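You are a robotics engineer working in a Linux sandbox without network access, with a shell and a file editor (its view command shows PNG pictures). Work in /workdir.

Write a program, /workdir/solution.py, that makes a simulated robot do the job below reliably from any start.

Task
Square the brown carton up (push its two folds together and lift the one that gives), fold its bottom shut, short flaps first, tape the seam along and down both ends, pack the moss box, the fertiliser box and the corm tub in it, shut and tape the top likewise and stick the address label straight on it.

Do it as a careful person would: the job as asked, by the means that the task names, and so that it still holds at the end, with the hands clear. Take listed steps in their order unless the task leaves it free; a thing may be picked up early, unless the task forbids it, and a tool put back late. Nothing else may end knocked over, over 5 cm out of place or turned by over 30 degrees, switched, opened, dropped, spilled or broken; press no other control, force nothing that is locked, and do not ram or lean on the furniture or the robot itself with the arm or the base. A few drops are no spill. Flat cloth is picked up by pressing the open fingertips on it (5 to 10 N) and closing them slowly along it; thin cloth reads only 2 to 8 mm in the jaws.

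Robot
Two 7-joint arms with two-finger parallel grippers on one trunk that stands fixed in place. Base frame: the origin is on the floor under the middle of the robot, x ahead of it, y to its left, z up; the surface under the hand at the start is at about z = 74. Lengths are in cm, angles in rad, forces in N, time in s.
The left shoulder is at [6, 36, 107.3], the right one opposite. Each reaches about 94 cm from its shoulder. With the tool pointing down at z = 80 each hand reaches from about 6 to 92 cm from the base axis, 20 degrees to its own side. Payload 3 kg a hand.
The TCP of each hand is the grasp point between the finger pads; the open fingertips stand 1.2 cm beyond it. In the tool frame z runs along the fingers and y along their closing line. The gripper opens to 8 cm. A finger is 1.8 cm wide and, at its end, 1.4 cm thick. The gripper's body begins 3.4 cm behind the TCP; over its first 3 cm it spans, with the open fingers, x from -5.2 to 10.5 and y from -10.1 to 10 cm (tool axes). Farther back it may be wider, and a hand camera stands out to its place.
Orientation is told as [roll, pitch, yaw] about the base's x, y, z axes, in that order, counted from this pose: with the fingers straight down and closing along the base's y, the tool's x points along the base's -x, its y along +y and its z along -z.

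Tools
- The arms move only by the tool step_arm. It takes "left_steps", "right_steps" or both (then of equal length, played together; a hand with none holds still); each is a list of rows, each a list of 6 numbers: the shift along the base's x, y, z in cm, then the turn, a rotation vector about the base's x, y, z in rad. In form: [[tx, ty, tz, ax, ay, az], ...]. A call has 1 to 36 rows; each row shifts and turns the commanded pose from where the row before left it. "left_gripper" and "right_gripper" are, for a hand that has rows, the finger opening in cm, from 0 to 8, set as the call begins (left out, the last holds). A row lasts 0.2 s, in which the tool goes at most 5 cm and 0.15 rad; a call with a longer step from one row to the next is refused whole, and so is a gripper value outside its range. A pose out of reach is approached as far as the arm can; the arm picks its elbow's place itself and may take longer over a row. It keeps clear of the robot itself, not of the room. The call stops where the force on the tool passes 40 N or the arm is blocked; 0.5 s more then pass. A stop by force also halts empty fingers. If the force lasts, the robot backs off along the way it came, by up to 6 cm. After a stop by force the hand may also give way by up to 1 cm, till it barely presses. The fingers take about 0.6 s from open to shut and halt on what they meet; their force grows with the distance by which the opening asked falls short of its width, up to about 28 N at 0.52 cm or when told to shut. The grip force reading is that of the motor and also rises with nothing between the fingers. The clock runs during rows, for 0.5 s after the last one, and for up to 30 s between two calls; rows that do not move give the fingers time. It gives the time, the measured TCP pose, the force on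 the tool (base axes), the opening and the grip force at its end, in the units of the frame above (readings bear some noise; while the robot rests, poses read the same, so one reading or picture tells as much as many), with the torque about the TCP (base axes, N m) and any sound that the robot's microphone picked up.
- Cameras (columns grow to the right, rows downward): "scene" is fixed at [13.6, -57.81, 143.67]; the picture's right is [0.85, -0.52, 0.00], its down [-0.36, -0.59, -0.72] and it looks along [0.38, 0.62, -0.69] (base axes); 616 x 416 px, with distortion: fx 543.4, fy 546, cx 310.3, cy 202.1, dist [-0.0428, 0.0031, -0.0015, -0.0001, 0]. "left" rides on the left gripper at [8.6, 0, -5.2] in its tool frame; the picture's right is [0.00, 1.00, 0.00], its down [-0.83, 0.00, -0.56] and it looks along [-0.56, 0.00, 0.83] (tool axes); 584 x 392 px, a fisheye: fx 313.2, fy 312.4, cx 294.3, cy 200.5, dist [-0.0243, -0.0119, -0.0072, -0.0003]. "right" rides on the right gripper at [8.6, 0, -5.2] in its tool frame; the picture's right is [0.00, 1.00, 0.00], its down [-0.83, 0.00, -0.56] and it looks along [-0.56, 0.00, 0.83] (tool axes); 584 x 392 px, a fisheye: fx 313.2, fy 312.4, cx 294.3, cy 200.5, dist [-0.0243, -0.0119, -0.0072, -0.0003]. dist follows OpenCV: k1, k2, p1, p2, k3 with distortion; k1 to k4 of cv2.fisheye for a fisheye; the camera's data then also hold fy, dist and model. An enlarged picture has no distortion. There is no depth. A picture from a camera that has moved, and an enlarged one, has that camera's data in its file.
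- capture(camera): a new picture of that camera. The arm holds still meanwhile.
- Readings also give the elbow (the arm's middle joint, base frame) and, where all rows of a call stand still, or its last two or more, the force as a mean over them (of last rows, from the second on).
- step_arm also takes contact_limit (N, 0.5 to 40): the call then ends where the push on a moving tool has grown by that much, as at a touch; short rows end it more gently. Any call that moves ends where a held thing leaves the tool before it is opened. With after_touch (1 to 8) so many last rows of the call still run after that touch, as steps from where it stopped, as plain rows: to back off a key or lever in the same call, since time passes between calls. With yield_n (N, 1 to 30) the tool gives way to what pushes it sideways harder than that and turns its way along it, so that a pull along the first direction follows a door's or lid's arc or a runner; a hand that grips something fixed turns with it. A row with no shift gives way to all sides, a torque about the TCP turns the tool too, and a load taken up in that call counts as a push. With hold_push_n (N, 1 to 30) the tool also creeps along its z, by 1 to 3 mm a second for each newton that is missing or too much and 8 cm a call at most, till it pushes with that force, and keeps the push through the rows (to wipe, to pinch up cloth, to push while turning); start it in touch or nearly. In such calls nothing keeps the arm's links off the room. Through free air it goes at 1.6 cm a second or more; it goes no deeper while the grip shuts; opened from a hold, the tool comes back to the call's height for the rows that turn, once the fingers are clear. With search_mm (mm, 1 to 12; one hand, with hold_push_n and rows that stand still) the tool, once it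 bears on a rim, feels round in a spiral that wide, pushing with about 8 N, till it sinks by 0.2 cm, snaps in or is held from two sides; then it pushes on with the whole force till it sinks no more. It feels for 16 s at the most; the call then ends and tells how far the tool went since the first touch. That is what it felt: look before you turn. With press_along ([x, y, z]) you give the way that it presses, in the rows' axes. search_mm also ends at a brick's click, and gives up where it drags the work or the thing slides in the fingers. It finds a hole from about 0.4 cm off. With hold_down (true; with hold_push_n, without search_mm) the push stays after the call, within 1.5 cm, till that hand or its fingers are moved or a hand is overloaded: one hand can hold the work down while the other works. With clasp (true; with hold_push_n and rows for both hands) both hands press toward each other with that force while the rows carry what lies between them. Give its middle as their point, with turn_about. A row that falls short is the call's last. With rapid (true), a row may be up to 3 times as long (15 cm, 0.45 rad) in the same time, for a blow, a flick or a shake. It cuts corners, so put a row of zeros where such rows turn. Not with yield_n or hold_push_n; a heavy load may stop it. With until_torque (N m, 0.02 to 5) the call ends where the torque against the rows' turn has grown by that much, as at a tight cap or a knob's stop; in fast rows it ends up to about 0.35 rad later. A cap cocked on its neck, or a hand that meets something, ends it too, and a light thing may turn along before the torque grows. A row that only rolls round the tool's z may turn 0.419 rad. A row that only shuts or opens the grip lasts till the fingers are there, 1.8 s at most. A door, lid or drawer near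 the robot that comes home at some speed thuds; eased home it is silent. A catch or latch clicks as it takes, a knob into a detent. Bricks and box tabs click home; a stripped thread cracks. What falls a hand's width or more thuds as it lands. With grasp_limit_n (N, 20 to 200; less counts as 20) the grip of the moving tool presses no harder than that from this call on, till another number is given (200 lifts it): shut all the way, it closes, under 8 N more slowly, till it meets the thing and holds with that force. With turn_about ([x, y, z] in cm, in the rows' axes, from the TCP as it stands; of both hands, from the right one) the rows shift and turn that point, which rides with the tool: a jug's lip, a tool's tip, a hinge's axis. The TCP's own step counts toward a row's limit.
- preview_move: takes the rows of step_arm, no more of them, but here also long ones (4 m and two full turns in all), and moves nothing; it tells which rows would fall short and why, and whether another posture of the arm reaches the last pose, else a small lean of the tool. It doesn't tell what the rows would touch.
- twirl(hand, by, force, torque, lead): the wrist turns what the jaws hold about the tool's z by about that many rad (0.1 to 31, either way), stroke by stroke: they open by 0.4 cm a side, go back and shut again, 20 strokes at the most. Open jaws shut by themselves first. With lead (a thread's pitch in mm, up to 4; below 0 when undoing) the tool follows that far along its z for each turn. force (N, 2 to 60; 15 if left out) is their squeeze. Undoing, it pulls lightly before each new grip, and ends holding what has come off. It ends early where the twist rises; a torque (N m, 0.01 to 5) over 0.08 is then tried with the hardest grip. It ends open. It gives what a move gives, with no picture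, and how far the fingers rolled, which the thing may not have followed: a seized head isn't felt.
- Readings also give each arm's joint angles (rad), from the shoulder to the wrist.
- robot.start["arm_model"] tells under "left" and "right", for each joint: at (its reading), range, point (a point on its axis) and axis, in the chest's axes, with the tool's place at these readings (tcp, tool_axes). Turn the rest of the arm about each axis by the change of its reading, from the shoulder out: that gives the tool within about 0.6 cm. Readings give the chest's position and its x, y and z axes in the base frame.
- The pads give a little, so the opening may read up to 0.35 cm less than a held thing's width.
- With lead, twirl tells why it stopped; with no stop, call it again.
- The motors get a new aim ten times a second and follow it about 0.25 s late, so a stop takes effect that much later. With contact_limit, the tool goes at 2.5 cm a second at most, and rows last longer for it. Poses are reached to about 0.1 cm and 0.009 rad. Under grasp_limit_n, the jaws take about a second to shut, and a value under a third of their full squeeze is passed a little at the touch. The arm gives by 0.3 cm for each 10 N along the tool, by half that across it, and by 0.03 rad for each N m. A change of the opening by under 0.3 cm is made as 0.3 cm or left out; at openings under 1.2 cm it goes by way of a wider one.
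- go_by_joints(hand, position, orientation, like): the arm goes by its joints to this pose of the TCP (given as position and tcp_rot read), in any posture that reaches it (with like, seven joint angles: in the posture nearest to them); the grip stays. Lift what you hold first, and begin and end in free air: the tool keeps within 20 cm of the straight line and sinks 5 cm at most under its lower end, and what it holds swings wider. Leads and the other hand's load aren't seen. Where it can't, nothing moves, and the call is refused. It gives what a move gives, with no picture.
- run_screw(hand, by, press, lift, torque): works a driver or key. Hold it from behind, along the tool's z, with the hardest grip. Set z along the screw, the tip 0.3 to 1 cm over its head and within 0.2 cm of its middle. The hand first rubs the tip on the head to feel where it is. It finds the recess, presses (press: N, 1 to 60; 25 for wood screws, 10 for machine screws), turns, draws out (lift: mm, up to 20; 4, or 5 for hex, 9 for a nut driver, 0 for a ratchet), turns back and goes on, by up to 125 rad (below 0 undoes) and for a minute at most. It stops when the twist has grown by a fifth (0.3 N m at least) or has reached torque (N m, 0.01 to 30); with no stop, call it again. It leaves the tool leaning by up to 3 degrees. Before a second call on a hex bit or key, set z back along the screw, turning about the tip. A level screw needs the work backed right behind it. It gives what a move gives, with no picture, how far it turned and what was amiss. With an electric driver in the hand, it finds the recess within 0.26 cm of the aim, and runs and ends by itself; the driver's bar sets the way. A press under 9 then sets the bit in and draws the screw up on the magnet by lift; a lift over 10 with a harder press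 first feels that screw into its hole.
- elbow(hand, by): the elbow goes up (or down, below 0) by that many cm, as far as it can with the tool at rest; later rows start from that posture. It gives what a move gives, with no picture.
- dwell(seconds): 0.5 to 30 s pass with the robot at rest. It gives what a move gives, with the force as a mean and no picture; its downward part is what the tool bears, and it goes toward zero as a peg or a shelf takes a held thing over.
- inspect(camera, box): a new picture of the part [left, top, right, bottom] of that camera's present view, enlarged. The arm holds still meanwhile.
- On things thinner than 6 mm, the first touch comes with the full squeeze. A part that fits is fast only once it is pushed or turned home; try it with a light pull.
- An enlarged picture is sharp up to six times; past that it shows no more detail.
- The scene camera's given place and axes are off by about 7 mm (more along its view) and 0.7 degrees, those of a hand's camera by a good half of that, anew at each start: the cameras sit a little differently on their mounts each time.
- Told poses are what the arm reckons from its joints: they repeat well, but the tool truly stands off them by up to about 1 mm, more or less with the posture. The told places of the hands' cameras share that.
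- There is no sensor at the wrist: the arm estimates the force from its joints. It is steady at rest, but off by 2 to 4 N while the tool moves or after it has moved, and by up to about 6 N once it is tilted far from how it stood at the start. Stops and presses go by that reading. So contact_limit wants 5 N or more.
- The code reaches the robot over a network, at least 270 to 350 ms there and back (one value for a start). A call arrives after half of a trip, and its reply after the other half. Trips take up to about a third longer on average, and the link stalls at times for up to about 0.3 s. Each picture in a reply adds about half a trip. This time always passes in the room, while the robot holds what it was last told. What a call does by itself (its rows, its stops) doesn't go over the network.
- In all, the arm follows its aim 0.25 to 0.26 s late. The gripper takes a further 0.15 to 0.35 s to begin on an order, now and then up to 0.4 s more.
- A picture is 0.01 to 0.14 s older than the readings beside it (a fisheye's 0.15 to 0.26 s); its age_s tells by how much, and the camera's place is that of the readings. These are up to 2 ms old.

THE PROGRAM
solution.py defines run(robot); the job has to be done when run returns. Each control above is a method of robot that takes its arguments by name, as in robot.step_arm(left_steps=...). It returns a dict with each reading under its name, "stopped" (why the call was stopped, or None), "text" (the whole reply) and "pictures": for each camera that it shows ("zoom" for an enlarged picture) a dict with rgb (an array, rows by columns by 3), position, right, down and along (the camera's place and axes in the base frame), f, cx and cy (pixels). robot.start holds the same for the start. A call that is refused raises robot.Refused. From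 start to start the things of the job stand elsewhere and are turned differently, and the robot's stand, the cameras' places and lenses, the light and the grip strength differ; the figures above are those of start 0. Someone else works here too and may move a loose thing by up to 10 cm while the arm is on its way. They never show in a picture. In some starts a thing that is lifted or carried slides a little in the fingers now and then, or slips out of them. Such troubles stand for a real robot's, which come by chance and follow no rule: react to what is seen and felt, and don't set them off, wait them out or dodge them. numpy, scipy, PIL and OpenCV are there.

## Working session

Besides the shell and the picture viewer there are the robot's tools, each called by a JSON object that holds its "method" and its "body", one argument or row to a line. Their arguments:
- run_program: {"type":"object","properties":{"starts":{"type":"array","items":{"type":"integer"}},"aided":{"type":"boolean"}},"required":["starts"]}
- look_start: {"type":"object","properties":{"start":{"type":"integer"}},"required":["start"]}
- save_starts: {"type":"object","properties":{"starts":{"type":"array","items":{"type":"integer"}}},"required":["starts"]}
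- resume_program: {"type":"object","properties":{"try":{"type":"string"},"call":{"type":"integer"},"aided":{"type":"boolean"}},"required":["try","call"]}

Start 0 reads:
t: 0.0
left_position: [52.63, 37.99, 107.1]
left_tcp_rot: [0.0, 0.0, 0.0]
left_ft_force: [0.0, 0.0, 0.0]
left_moment: [0.0, 0.0, 0.0]
left_opening: 7.99
left_grip_force: 0.0
left_joint angles: [-0.044, -0.239, 0.0, 2.337, 0.0, 1.044, -0.044]
left_elbow: [6.49, 36.0, 140.02]
right_position: [49.22, -17.58, 106.88]
right_tcp_rot: [0.0, 0.002, 0.0]
right_ft_force: [0.0, 0.0, 0.0]
right_moment: [0.0, 0.0, 0.0]
right_opening: 7.99
right_grip_force: 0.0
right_joint angles: [0.267, -0.229, 0.129, 2.33, 0.035, 1.04, 0.375]
right_elbow: [6.5, -34.81, 139.9]
chest position: [0.01, 0.02, 107.3]
chest axes: [[1.0, 0.0004, 0.0], [-0.0004, 1.0, 0.0], [0.0, 0.0, 1.0]]
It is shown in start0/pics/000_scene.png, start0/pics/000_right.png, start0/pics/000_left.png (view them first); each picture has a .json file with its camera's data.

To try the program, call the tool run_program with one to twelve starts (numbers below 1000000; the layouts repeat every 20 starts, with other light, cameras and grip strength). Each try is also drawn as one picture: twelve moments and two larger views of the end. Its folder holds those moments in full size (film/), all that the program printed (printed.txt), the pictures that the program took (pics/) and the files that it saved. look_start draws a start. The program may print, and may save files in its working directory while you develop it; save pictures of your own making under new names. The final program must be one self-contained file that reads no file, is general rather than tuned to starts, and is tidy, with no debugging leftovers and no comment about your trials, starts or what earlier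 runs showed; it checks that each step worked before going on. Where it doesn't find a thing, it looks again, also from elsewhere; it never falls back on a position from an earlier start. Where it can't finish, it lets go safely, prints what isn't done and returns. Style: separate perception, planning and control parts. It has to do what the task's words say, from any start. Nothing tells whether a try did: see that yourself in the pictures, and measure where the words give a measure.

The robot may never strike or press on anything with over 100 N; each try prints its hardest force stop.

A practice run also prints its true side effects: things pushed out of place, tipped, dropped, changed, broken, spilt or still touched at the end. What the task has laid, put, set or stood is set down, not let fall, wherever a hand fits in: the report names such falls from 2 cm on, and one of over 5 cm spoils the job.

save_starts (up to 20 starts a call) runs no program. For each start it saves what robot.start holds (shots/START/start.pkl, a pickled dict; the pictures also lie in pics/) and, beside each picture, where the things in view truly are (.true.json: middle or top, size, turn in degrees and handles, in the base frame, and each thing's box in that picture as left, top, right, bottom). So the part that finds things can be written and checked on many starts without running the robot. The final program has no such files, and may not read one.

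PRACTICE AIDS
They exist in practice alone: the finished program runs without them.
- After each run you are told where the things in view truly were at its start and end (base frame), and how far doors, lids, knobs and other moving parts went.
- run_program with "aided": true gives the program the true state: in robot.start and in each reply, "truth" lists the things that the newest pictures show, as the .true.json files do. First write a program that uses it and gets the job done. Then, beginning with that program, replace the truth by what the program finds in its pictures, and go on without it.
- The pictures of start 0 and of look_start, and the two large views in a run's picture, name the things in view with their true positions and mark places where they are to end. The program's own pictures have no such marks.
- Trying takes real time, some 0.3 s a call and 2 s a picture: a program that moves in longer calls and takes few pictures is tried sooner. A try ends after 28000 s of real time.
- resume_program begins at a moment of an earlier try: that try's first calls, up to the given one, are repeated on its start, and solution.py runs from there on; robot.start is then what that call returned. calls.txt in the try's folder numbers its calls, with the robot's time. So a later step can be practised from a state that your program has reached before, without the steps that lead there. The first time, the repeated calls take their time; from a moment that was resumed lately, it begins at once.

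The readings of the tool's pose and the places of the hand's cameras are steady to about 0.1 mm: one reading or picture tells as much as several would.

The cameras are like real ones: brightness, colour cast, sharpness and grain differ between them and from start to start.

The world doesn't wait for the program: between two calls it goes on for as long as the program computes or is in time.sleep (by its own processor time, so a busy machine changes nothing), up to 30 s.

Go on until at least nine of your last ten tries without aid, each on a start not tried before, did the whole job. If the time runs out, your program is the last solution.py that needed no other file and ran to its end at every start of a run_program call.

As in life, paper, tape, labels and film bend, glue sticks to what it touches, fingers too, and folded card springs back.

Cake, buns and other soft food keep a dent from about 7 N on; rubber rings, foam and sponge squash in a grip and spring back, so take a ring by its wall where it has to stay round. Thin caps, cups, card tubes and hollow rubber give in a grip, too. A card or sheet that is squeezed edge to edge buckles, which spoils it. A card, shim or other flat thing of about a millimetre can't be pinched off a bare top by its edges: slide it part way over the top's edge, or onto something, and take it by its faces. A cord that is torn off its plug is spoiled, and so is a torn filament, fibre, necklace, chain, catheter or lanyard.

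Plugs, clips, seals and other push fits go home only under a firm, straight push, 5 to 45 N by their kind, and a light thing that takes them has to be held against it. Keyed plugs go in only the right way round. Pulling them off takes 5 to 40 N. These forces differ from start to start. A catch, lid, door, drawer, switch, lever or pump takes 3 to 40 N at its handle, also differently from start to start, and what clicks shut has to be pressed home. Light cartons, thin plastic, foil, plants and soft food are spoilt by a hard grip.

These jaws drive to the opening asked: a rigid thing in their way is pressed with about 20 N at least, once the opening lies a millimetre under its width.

```bash
cd /workdir; ls -laR . | head -50; cat start0/pics/*.json; nproc; free -g; python3 --version
```

```text
.:
total 16
drwxr-xr-x  4 agent agent 4096 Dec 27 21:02 .
drwxr-xr-x 22 root  root  4096 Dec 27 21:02 ..
drwxr-xr-x  2 agent agent 4096 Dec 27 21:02 pics
drwxr-xr-x  3 agent agent 4096 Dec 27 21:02 start0

./pics:
total 8
drwxr-xr-x 2 agent agent 4096 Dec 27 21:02 .
drwxr-xr-x 4 agent agent 4096 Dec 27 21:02 ..

./start0:
total 12
drwxr-xr-x 3 agent agent 4096 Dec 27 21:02 .
drwxr-xr-x 4 agent agent 4096 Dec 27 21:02 ..
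drwxr-xr-x 2 agent agent 4096 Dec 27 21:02 pics

./start0/pics:
total 1108
drwxr-xr-x 2 agent agent   4096 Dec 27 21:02 .
drwxr-xr-x 3 agent agent   4096 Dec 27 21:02 ..
-rw-r--r-- 1 agent agent    267 Jan  1  1970 000_left.json
-rw-r--r-- 1 agent agent 305230 Jan  1  1970 000_left.png
-rw-r--r-- 1 agent agent    270 Jan  1  1970 000_right.json
-rw-r--r-- 1 agent agent 373661 Jan  1  1970 000_right.png
-rw-r--r-- 1 agent agent    275 Jan  1  1970 000_scene.json
-rw-r--r-- 1 agent agent 428021 Jan  1  1970 000_scene.png
{"position": [44.03, 38.1, 112.33], "right": [0.0017, 1.0, 0.0], "down": [0.826, -0.0014, 0.5638], "along": [0.5638, -0.0009, -0.826], "f": 313.2, "cx": 294.3, "cy": 200.5, "fy": 312.4, "dist": [-0.0243, -0.0119, -0.0072, -0.0003], "model": "fisheye", "age_s": 0.201}{"position": [40.55, -17.5, 112.17], "right": [0.0012, 1.0, 0.0001], "down": [0.8272, -0.001, 0.562], "along": [0.562, -0.0005, -0.8272], "f": 313.2, "cx": 294.3, "cy": 200.5, "fy": 312.4, "dist": [-0.0243, -0.0119, -0.0072, -0.0003], "model": "fisheye", "age_s": 0.188}{"position": [13.6, -57.81, 143.67], "right": [0.8514, -0.5246, 0.0], "down": [-0.3624, -0.5882, -0.723], "along": [0.3792, 0.6155, -0.6909], "f": 543.4, "cx": 310.3, "cy": 202.1, "fy": 546.0, "dist": [-0.0428, 0.0031, -0.0015, -0.0001, 0], "model": "radial", "age_s": 0.094}2
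               total        used        free      shared  buff/cache   available
Mem:               3           0           3           0           0           3
Swap:              0           0           0
Python 3.13.15
```

View /workdir/start0/pics/000_scene.png

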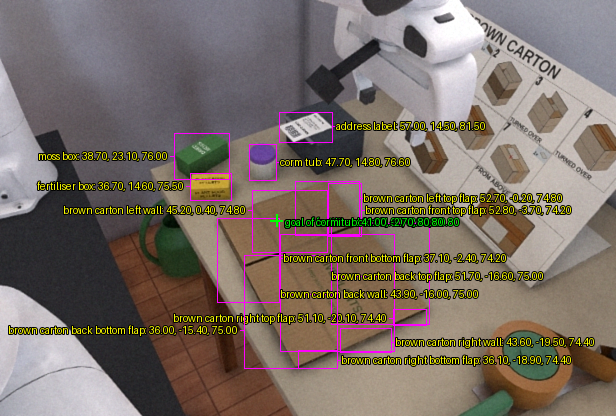

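View /workdir/start0/pics/000_left.png

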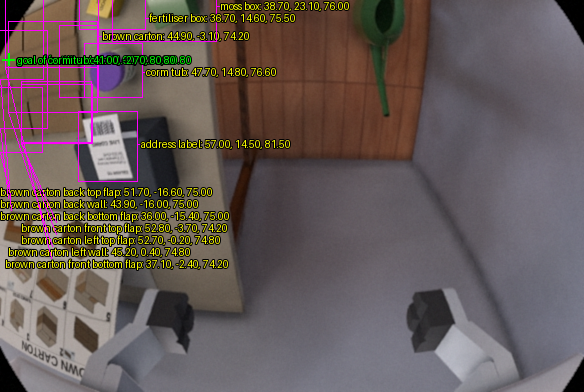

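View /workdir/start0/pics/000_right.png

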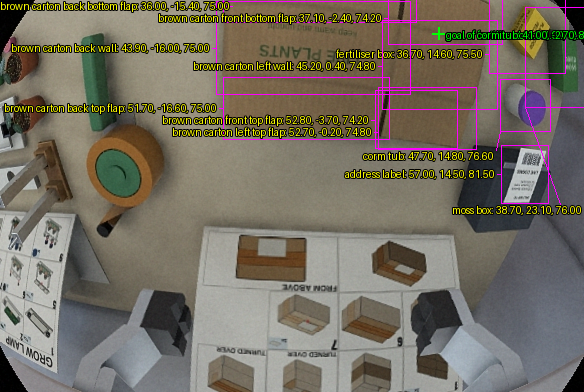

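{"method": "save_starts", "body": {
  "starts": [0,1,2,3,4,5,6,7,8,9,10,11,12,13,14,15,16,17,18,19]
}}

```text
shots/0: start.pkl, pics/000_scene.true.json, pics/000_right.true.json, pics/000_left.true.json
shots/1: start.pkl, pics/000_scene.true.json, pics/000_right.true.json, pics/000_left.true.json
shots/2: start.pkl, pics/000_scene.true.json, pics/000_right.true.json, pics/000_left.true.json
shots/3: start.pkl, pics/000_scene.true.json, pics/000_right.true.json, pics/000_left.true.json
shots/4: start.pkl, pics/000_scene.true.json, pics/000_right.true.json, pics/000_left.true.json
shots/5: start.pkl, pics/000_scene.true.json, pics/000_right.true.json, pics/000_left.true.json
shots/6: start.pkl, pics/000_scene.true.json, pics/000_right.true.json, pics/000_left.true.json
shots/7: start.pkl, pics/000_scene.true.json, pics/000_right.true.json, pics/000_left.true.json
shots/8: start.pkl, pics/000_scene.true.json, pics/000_right.true.json, pics/000_left.true.json
shots/9: start.pkl, pics/000_scene.true.json, pics/000_right.true.json, pics/000_left.true.json
shots/10: start.pkl, pics/000_scene.true.json, pics/000_right.true.json, pics/000_left.true.json
shots/11: start.pkl, pics/000_scene.true.json, pics/000_right.true.json, pics/000_left.true.json
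shots/12: start.pkl, pics/000_scene.true.json, pics/000_right.true.json, pics/000_left.true.json
shots/13: start.pkl, pics/000_scene.true.json, pics/000_right.true.json, pics/000_left.true.json
shots/14: start.pkl, pics/000_scene.true.json, pics/000_right.true.json, pics/000_left.true.json
shots/15: start.pkl, pics/000_scene.true.json, pics/000_right.true.json, pics/000_left.true.json
shots/16: start.pkl, pics/000_scene.true.json, pics/000_right.true.json, pics/000_left.true.json
shots/17: start.pkl, pics/000_scene.true.json, pics/000_right.true.json, pics/000_left.true.json
shots/18: start.pkl, pics/000_scene.true.json, pics/000_right.true.json, pics/000_left.true.json
shots/19: start.pkl, pics/000_scene.true.json, pics/000_right.true.json, pics/000_left.true.json
```

```bash
cd /workdir; ls -R shots/0; python3 -c "
import json
for c in ['scene','right','left']:
    d=json.load(open(f'shots/0/pics/000_{c}.true.json'))
    print(c)
    if isinstance(d,list):
        for x in d: print(x)
    else: print(json.dumps(d,indent=0))
"
python3 -c "
import pickle
d=pickle.load(open('shots/0/start.pkl','rb'))
for k,v in d.items():
    if k!='pictures': print(k,':',v)
for k,v in d['pictures'].items(): print(k,{a:(b if a!='rgb' else b.shape) for a,b in v.items()})
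"; pip list 2>/dev/null
```

```text
shots/0:
pics
start.pkl

shots/0/pics:
000_left.json
000_left.png
000_left.true.json
000_right.json
000_right.png
000_right.true.json
000_scene.json
000_scene.png
000_scene.true.json
scene
{
"time_s": 0.0,
"things": [
{
"name": "brown carton",
"centre": [
44.9,
-3.1,
74.2
],
"size": [
20.0,
9.1,
0.4
],
"yaw": -95.0,
"tilt": 0,
"foot_top_z": [
74.0,
74.3
]
},
{
"name": "moss box",
"centre": [
38.7,
23.1,
76.0
],
"size": [
4.5,
9.5,
4.0
],
"yaw": 105.0,
"tilt": 0,
"foot_top_z": [
74.0,
78.0
],
"box": [
174,
133,
229,
179
]
},
{
"name": "brown carton inside",
"top": [
41.0,
-2.7,
80.8
],
"size": [
18.8,
11.8
],
"yaw": -95.0
},
{
"name": "fertiliser box",
"centre": [
36.7,
14.6,
75.5
],
"size": [
7.0,
4.0,
3.0
],
"yaw": -27.0,
"tilt": 0,
"foot_top_z": [
74.0,
77.0
],
"box": [
190,
173,
231,
200
]
},
{
"name": "corm tub",
"centre": [
47.7,
14.8,
76.6
],
"size": [
5.1,
5.1,
5.2
],
"yaw": 159.0,
"tilt": 0,
"foot_top_z": [
74.0,
79.1
],
"box": [
249,
144,
276,
180
]
},
{
"name": "address label",
"centre": [
57.0,
14.5,
81.5
],
"size": [
5.6,
8.6,
0.0
],
"yaw": -89.0,
"tilt": 0,
"foot_top_z": [
81.4,
81.6
],
"box": [
279,
112,
332,
142
]
},
{
"name": "brown carton back top flap",
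"centre": [
51.7,
-16.6,
75.0
],
"handles": [
[
54.2,
-16.8,
75.0
]
],
"moves": "turns",
"axis": [
0.08,
1.0,
0.0
],
"pivot": [
48.4,
-16.4,
75.0
],
"now": 0.0,
"shut_open": [
90.0,
0.0
],
"box": [
331,
223,
429,
324
]
},
{
"name": "brown carton back wall",
"centre": [
43.9,
-16.0,
75.0
],
"moves": "turns",
"axis": [
-1.0,
0.08,
0.0
],
"pivot": [
43.1,
-26.0,
74.8
],
"now": 178.0,
"shut_open": [
90.0,
0.0
],
"box": [
280,
234,
394,
351
]
},
{
"name": "brown carton right top flap",
"centre": [
51.1,
-20.1,
74.4
],
"handles": [
[
53.5,
-20.3,
74.4
]
],
"moves": "turns",
"axis": [
-0.08,
-1.0,
0.03
],
"pivot": [
47.8,
-19.8,
74.4
],
"now": -0.0,
"shut_open": [
90.0,
0.0
],
"box": [
393,
309,
426,
325
]
},
{
"name": "brown carton right wall",
"centre": [
43.6,
-19.5,
74.4
],
"moves": "turns",
"axis": [
-1.0,
0.08,
0.0
],
"pivot": [
44.1,
-13.0,
74.3
],
"now": 2.0,
"shut_open": [
90.0,
0.0
],
"box": [
340,
328,
391,
352
]
},
{
"name": "brown carton back bottom flap",
"centre": [
36.0,
-15.4,
75.0
],
"handles": [
[
33.3,
-18.4,
75.0
]
],
"moves": "turns",
"axis": [
-0.08,
-1.0,
0.0
],
"pivot": [
39.3,
-15.6,
75.0
],
"now": 0.0,
"shut_open": [
90.0,
0.0
],
"box": [
244,
255,
337,
368
]
},
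{
"name": "brown carton right bottom flap",
"centre": [
36.1,
-18.9,
74.4
],
"handles": [
[
33.8,
-16.6,
74.3
]
],
"moves": "turns",
"axis": [
0.08,
1.0,
-0.03
],
"pivot": [
39.4,
-19.2,
74.4
],
"now": -0.0,
"shut_open": [
90.0,
0.0
],
"box": [
298,
350,
337,
368
]
},
{
"name": "brown carton front top flap",
"centre": [
52.8,
-3.7,
74.2
],
"handles": [
[
55.3,
-3.9,
74.2
]
],
"moves": "turns",
"axis": [
-0.08,
-1.0,
0.0
],
"pivot": [
49.5,
-3.4,
74.2
],
"now": 0.0,
"shut_open": [
90.0,
0.0
],
"box": [
328,
183,
361,
236
]
},
{
"name": "brown carton left top flap",
"centre": [
52.7,
-0.2,
74.8
],
"handles": [
[
55.1,
-0.4,
74.8
]
],
"moves": "turns",
"axis": [
0.08,
1.0,
-0.03
],
"pivot": [
49.4,
0.1,
74.8
],
"now": 0.0,
"shut_open": [
90.0,
0.0
],
"box": [
295,
181,
359,
235
]
},
{
"name": "brown carton left wall",
"centre": [
45.2,
0.4,
74.8
],
"moves": "turns",
"axis": [
-1.0,
0.08,
0.0
],
"pivot": [
44.7,
-6.0,
74.8
],
"now": 2.0,
"shut_open": [
90.0,
0.0
],
"box": [
252,
190,
327,
252
]
},
{
"name": "brown carton front bottom flap",
"centre": [
37.1,
-2.4,
74.2
],
"handles": [
[
34.9,
1.0,
74.2
]
],
"moves": "turns",
"axis": [
0.08,
1.0,
0.0
],
"pivot": [
40.4,
-2.7,
74.2
],
"now": 0.0,
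"shut_open": [
90.0,
0.0
],
"box": [
217,
218,
279,
302
]
}
]
}
right
{
"time_s": 0.0,
"things": [
{
"name": "brown carton",
"centre": [
44.9,
-3.1,
74.2
],
"size": [
20.0,
9.1,
0.4
],
"yaw": -95.0,
"tilt": 0,
"foot_top_z": [
74.0,
74.3
]
},
{
"name": "moss box",
"centre": [
38.7,
23.1,
76.0
],
"size": [
4.5,
9.5,
4.0
],
"yaw": 105.0,
"tilt": 0,
"foot_top_z": [
74.0,
78.0
],
"box": [
525,
7,
596,
107
]
},
{
"name": "brown carton inside",
"top": [
41.0,
-2.7,
80.8
],
"size": [
18.8,
11.8
],
"yaw": -95.0
},
{
"name": "fertiliser box",
"centre": [
36.7,
14.6,
75.5
],
"size": [
7.0,
4.0,
3.0
],
"yaw": -27.0,
"tilt": 0,
"foot_top_z": [
74.0,
77.0
],
"box": [
489,
-13,
565,
73
]
},
{
"name": "corm tub",
"centre": [
47.7,
14.8,
76.6
],
"size": [
5.1,
5.1,
5.2
],
"yaw": 159.0,
"tilt": 0,
"foot_top_z": [
74.0,
79.1
],
"box": [
500,
79,
550,
131
]
},
{
"name": "address label",
"centre": [
57.0,
14.5,
81.5
],
"size": [
5.6,
8.6,
0.0
],
"yaw": -89.0,
"tilt": 0,
"foot_top_z": [
81.4,
81.6
],
"box": [
501,
145,
548,
203
]
},
{
"name": "brown carton back top flap",
"centre": [
51.7,
-16.6,
75.0
],
"handles": [
[
54.2,
-16.8,
75.0
]
],
"moves": "turns",
"axis": [
0.08,
1.0,
0.0
],
"pivot": [
48.4,
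-16.4,
75.0
],
"now": 0.0,
"shut_open": [
90.0,
0.0
],
"box": [
223,
77,
389,
139
]
},
{
"name": "brown carton back wall",
"centre": [
43.9,
-16.0,
75.0
],
"moves": "turns",
"axis": [
-1.0,
0.08,
0.0
],
"pivot": [
43.1,
-26.0,
74.8
],
"now": 178.0,
"shut_open": [
90.0,
0.0
],
"box": [
216,
1,
410,
94
]
},
{
"name": "brown carton right top flap",
"centre": [
51.1,
-20.1,
74.4
],
"handles": [
[
53.5,
-20.3,
74.4
]
],
"moves": "turns",
"axis": [
-0.08,
-1.0,
0.03
],
"pivot": [
47.8,
-19.8,
74.4
],
"now": -0.0,
"shut_open": [
90.0,
0.0
]
},
{
"name": "brown carton right wall",
"centre": [
43.6,
-19.5,
74.4
],
"moves": "turns",
"axis": [
-1.0,
0.08,
0.0
],
"pivot": [
44.1,
-13.0,
74.3
],
"now": 2.0,
"shut_open": [
90.0,
0.0
]
},
{
"name": "brown carton back bottom flap",
"centre": [
36.0,
-15.4,
75.0
],
"handles": [
[
33.3,
-18.4,
75.0
]
],
"moves": "turns",
"axis": [
-0.08,
-1.0,
0.0
],
"pivot": [
39.3,
-15.6,
75.0
],
"now": 0.0,
"shut_open": [
90.0,
0.0
],
"box": [
223,
-49,
416,
22
]
},
{
"name": "brown carton right bottom flap",
"centre": [
36.1,
-18.9,
74.4
],
"handles": [
[
33.8,
-16.6,
74.3
]
],
"moves": "turns",
"axis": [
0.08,
1.0,
-0.03
],
"pivot": [
39.4,
-19.2,
74.4
],
"now": -0.0,
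"shut_open": [
90.0,
0.0
]
},
{
"name": "brown carton front top flap",
"centre": [
52.8,
-3.7,
74.2
],
"handles": [
[
55.3,
-3.9,
74.2
]
],
"moves": "turns",
"axis": [
-0.08,
-1.0,
0.0
],
"pivot": [
49.5,
-3.4,
74.2
],
"now": 0.0,
"shut_open": [
90.0,
0.0
],
"box": [
375,
90,
457,
148
]
},
{
"name": "brown carton left top flap",
"centre": [
52.7,
-0.2,
74.8
],
"handles": [
[
55.1,
-0.4,
74.8
]
],
"moves": "turns",
"axis": [
0.08,
1.0,
-0.03
],
"pivot": [
49.4,
0.1,
74.8
],
"now": 0.0,
"shut_open": [
90.0,
0.0
],
"box": [
378,
87,
476,
149
]
},
{
"name": "brown carton left wall",
"centre": [
45.2,
0.4,
74.8
],
"moves": "turns",
"axis": [
-1.0,
0.08,
0.0
],
"pivot": [
44.7,
-6.0,
74.8
],
"now": 2.0,
"shut_open": [
90.0,
0.0
],
"box": [
382,
20,
497,
109
]
},
{
"name": "brown carton front bottom flap",
"centre": [
37.1,
-2.4,
74.2
],
"handles": [
[
34.9,
1.0,
74.2
]
],
"moves": "turns",
"axis": [
0.08,
1.0,
0.0
],
"pivot": [
40.4,
-2.7,
74.2
],
"now": 0.0,
"shut_open": [
90.0,
0.0
],
"box": [
388,
-31,
502,
44
]
}
]
}
left
{
"time_s": 0.0,
"things": [
{
"name": "brown carton",
"centre": [
44.9,
-3.1,
74.2
],
"size": [
20.0,
9.1,
0.4
],
"yaw": -95.0,
"tilt": 0,
"foot_top_z": [
74.0,
74.3
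],
"box": [
59,
25,
98,
97
]
},
{
"name": "moss box",
"centre": [
38.7,
23.1,
76.0
],
"size": [
4.5,
9.5,
4.0
],
"yaw": 105.0,
"tilt": 0,
"foot_top_z": [
74.0,
78.0
],
"box": [
112,
-61,
216,
41
]
},
{
"name": "brown carton inside",
"top": [
41.0,
-2.7,
80.8
],
"size": [
18.8,
11.8
],
"yaw": -95.0
},
{
"name": "fertiliser box",
"centre": [
36.7,
14.6,
75.5
],
"size": [
7.0,
4.0,
3.0
],
"yaw": -27.0,
"tilt": 0,
"foot_top_z": [
74.0,
77.0
],
"box": [
79,
-49,
145,
29
]
},
{
"name": "corm tub",
"centre": [
47.7,
14.8,
76.6
],
"size": [
5.1,
5.1,
5.2
],
"yaw": 159.0,
"tilt": 0,
"foot_top_z": [
74.0,
79.1
],
"box": [
84,
43,
142,
97
]
},
{
"name": "address label",
"centre": [
57.0,
14.5,
81.5
],
"size": [
5.6,
8.6,
0.0
],
"yaw": -89.0,
"tilt": 0,
"foot_top_z": [
81.4,
81.6
],
"box": [
78,
111,
137,
181
]
},
{
"name": "brown carton back top flap",
"centre": [
51.7,
-16.6,
75.0
],
"handles": [
[
54.2,
-16.8,
75.0
]
],
"moves": "turns",
"axis": [
0.08,
1.0,
0.0
],
"pivot": [
48.4,
-16.4,
75.0
],
"now": 0.0,
"shut_open": [
90.0,
0.0
],
"box": [
-25,
87,
42,
152
]
},
{
"name": "brown carton back wall",
"centre": [
43.9,
-16.0,
75.0
],
"moves": "turns",
"axis": [
-1.0,
0.08,
0.0
],
"pivot": [
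43.1,
-26.0,
74.8
],
"now": 178.0,
"shut_open": [
90.0,
0.0
],
"box": [
-31,
30,
47,
128
]
},
{
"name": "brown carton right top flap",
"centre": [
51.1,
-20.1,
74.4
],
"handles": [
[
53.5,
-20.3,
74.4
]
],
"moves": "turns",
"axis": [
-0.08,
-1.0,
0.03
],
"pivot": [
47.8,
-19.8,
74.4
],
"now": -0.0,
"shut_open": [
90.0,
0.0
]
},
{
"name": "brown carton right wall",
"centre": [
43.6,
-19.5,
74.4
],
"moves": "turns",
"axis": [
-1.0,
0.08,
0.0
],
"pivot": [
44.1,
-13.0,
74.3
],
"now": 2.0,
"shut_open": [
90.0,
0.0
]
},
{
"name": "brown carton back bottom flap",
"centre": [
36.0,
-15.4,
75.0
],
"handles": [
[
33.3,
-18.4,
75.0
]
],
"moves": "turns",
"axis": [
-0.08,
-1.0,
0.0
],
"pivot": [
39.3,
-15.6,
75.0
],
"now": 0.0,
"shut_open": [
90.0,
0.0
],
"box": [
-20,
-1,
43,
79
]
},
{
"name": "brown carton right bottom flap",
"centre": [
36.1,
-18.9,
74.4
],
"handles": [
[
33.8,
-16.6,
74.3
]
],
"moves": "turns",
"axis": [
0.08,
1.0,
-0.03
],
"pivot": [
39.4,
-19.2,
74.4
],
"now": -0.0,
"shut_open": [
90.0,
0.0
]
},
{
"name": "brown carton front top flap",
"centre": [
52.8,
-3.7,
74.2
],
"handles": [
[
55.3,
-3.9,
74.2
]
],
"moves": "turns",
"axis": [
-0.08,
-1.0,
0.0
],
"pivot": [
49.5,
-3.4,
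74.2
],
"now": 0.0,
"shut_open": [
90.0,
0.0
],
"box": [
21,
84,
92,
143
]
},
{
"name": "brown carton left top flap",
"centre": [
52.7,
-0.2,
74.8
],
"handles": [
[
55.1,
-0.4,
74.8
]
],
"moves": "turns",
"axis": [
0.08,
1.0,
-0.03
],
"pivot": [
49.4,
0.1,
74.8
],
"now": 0.0,
"shut_open": [
90.0,
0.0
],
"box": [
21,
81,
91,
142
]
},
{
"name": "brown carton left wall",
"centre": [
45.2,
0.4,
74.8
],
"moves": "turns",
"axis": [
-1.0,
0.08,
0.0
],
"pivot": [
44.7,
-6.0,
74.8
],
"now": 2.0,
"shut_open": [
90.0,
0.0
],
"box": [
8,
21,
97,
112
]
},
{
"name": "brown carton front bottom flap",
"centre": [
37.1,
-2.4,
74.2
],
"handles": [
[
34.9,
1.0,
74.2
]
],
"moves": "turns",
"axis": [
0.08,
1.0,
0.0
],
"pivot": [
40.4,
-2.7,
74.2
],
"now": 0.0,
"shut_open": [
90.0,
0.0
],
"box": [
5,
-23,
98,
67
]
}
]
}
stopped : None
text : t: 0.0
left_position: [52.63, 37.99, 107.1]
left_tcp_rot: [0.0, 0.0, 0.0]
left_ft_force: [0.0, 0.0, 0.0]
left_moment: [0.0, 0.0, 0.0]
left_opening: 7.99
left_grip_force: 0.0
left_joint angles: [-0.044, -0.239, 0.0, 2.337, 0.0, 1.044, -0.044]
left_elbow: [6.49, 36.0, 140.02]
right_position: [49.22, -17.58, 106.88]
right_tcp_rot: [0.0, 0.002, 0.0]
right_ft_force: [0.0, 0.0, 0.0]
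right_moment: [0.0, 0.0, 0.0]
right_opening: 7.99
right_grip_force: 0.0
right_joint angles: [0.267, -0.229, 0.129, 2.33, 0.035, 1.04, 0.375]
right_elbow: [6.5, -34.81, 139.9]
chest position: [0.01, 0.02, 107.3]
chest axes: [[1.0, 0.0004, 0.0], [-0.0004, 1.0, 0.0], [0.0, 0.0, 1.0]]
t : 0.0
left_position : [52.63, 37.99, 107.1]
left_tcp_rot : [0.0, 0.0, 0.0]
left_ft_force : [0.0, 0.0, 0.0]
left_moment : [0.0, 0.0, 0.0]
left_opening : 7.99
left_grip_force : 0.0
left_joint angles : [-0.044, -0.239, 0.0, 2.337, 0.0, 1.044, -0.044]
left_elbow : [6.49, 36.0, 140.02]
right_position : [49.22, -17.58, 106.88]
right_tcp_rot : [0.0, 0.002, 0.0]
right_ft_force : [0.0, 0.0, 0.0]
right_moment : [0.0, 0.0, 0.0]
right_opening : 7.99
right_grip_force : 0.0
right_joint angles : [0.267, -0.229, 0.129, 2.33, 0.035, 1.04, 0.375]
right_elbow : [6.5, -34.81, 139.9]
chest position : [0.01, 0.02, 107.3]
chest axes : [[1.0, 0.0004, 0.0], [-0.0004, 1.0, 0.0], [0.0, 0.0, 1.0]]
arm_model : {'left': {'at': [-0.04294, -0.23911, 0.0007, 2.3363, 0.0, 1.04371, -0.04311], 'range': [[-2.86234, 2.86234], [-1.72788, 1.72788], [-2.86234, 2.86234], [0.10472, 3.03687], [-2.86234, 2.86234], [-0.57596, 3.12414], [-3.64774, 2.07694]], 'point': [[6.0, 36.0, 0.0], [6.0, 36.0, 0.0], [-1.48, 35.68, 30.7], [6.53, 36.02, 32.65], [43.85, 37.59, 20.5], [43.85, 37.59, 20.5], [52.65, 37.96, 9.81]], 'axis': [[0.0, 0.0, -1.0], [-0.0428, 0.9991, 0.0], [0.2366, 0.0101, -0.9716], [-0.0421, 0.9991, 0.0002], [-0.8639, -0.0365, 0.5024], [-0.0421, 0.9991, 0.0001], [-0.0008, -0.0002, 1.0]], 'slides': [False, False, False, False, False, False, False], 'tcp': [52.65, 37.96, -0.19], 'tool_axes': [[-1.0, 0.001, -0.0008], [0.001, 1.0, 0.0002], [0.0008, 0.0002, -1.0]]}, 'right': {'at': [0.26791, -0.22951, 0.12828, 2.33001, 0.03508, 1.04057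, 0.37559], 'range': [[-2.86234, 2.86234], [-1.72788, 1.72788], [-2.86234, 2.86234], [0.10472, 3.03687], [-2.86234, 2.86234], [-0.57596, 3.12414], [-3.64774, 2.07694]], 'point': [[6.0, -36.0, 0.0], [6.0, -36.0, 0.0], [-0.93, -37.9, 30.77], [6.47, -34.78, 32.63], [41.05, -20.84, 20.29], [41.05, -20.84, 20.29], [49.23, -17.61, 9.58]], 'axis': [[0.0, 0.0, 1.0], [-0.2646, 0.9643, 0.0], [-0.2194, -0.0602, 0.9738], [-0.3826, 0.9234, -0.0291], [0.802, 0.3163, -0.5067], [-0.3663, 0.9305, 0.0011], [-0.0013, 0.0006, -1.0]], 'slides': [False, False, False, False, False, False, False], 'tcp': [49.21, -17.6, -0.42], 'tool_axes': [[-1.0, 0.0005, 0.0013], [0.0005, 1.0, 0.0006], [-0.0013, 0.0006, -1.0]]}}
scene {'position': array([ 13.6 , -57.81, 143.67]), 'right': array([ 0.8514, -0.5246,  0.    ]), 'down': array([-0.3624, -0.5882, -0.723 ]), 'along': array([ 0.3792,  0.6155, -0.6909]), 'f': 543.4, 'cx': 310.3, 'cy': 202.1, 'fy': 546.0, 'dist': array([-0.0428,  0.0031, -0.0015, -0.0001,  0.    ]), 'model': 'radial', 'age_s': 0.094, 'rgb': (416, 616, 3)}
right {'position': array([ 40.55, -17.5 , 112.17]), 'right': array([1.2e-03, 1.0e+00, 1.0e-04]), 'down': array([ 0.8272, -0.001 ,  0.562 ]), 'along': array([ 5.620e-01, -5.000e-04, -8.272e-01]), 'f': 313.2, 'cx': 294.3, 'cy': 200.5, 'fy': 312.4, 'dist': array([-0.0243, -0.0119, -0.0072, -0.0003]), 'model': 'fisheye', 'age_s': 0.188, 'rgb': (392, 584, 3)}
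left {'position': array([ 44.03,  38.1 , 112.33]), 'right': array([0.0017, 1.    , 0.    ]), 'down': array([ 0.826 , -0.0014,  0.5638]), 'along': array([ 0.5638, -0.0009, -0.826 ]), 'f': 313.2, 'cx': 294.3, 'cy': 200.5, 'fy': 312.4, 'dist': array([-0.0243, -0.0119, -0.0072, -0.0003]), 'model': 'fisheye', 'age_s': 0.201, 'rgb': (392, 584, 3)}
```

```bash
cd /workdir; python3 -c "
import cv2,pickle,numpy as np
ims=[]
for s in range(20):
    d=pickle.load(open(f'shots/{s}/start.pkl','rb'))
    im=d['pictures']['scene']['rgb'][:,:,::-1].copy()
    cv2.putText(im,str(s),(5,25),0,0.9,(0,255,255),2)
    ims.append(im)
for k in range(4):
    r=ims[k*6:k*6+6]
    while len(r)<6: r.append(np.zeros_like(ims[0]))
    cv2.imwrite(f'/tmp/sheet{k}.png',np.vstack([np.hstack(r[i:i+3]) for i in (0,3)]))
d=pickle.load(open(f'shots/0/start.pkl','rb'))
cv2.imwrite('/tmp/s0.png',cv2.resize(d['pictures']['scene']['rgb'][:,:,::-1],None,fx=2.5,fy=2.5,interpolation=cv2.INTER_CUBIC))
cv2.imwrite('/tmp/r0.png',cv2.resize(d['pictures']['right']['rgb'][::-1,::-1,::-1],None,fx=2.5,fy=2.5,interpolation=cv2.INTER_CUBIC))
"; python3 -c "
import numpy, scipy, cv2; print(numpy.__version__, scipy.__version__, cv2.__version__)
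import importlib
for m in ['matplotlib','mujoco','sklearn','torch','skimage','numba']:
    try: importlib.import_module(m); print(m,'ok')
    except Exception as e: print(m,'no')
"; which gcc g++ cc
```

```text
2.3.5 1.16.1 4.12.0
matplotlib no
mujoco ok
sklearn no
torch no
skimage no
numba nowhich: no gcc in (/usr/local/sbin:/usr/local/bin:/usr/sbin:/usr/bin:/sbin:/bin)
which: no g++ in (/usr/local/sbin:/usr/local/bin:/usr/sbin:/usr/bin:/sbin:/bin)
which: no cc in (/usr/local/sbin:/usr/local/bin:/usr/sbin:/usr/bin:/sbin:/bin)
```

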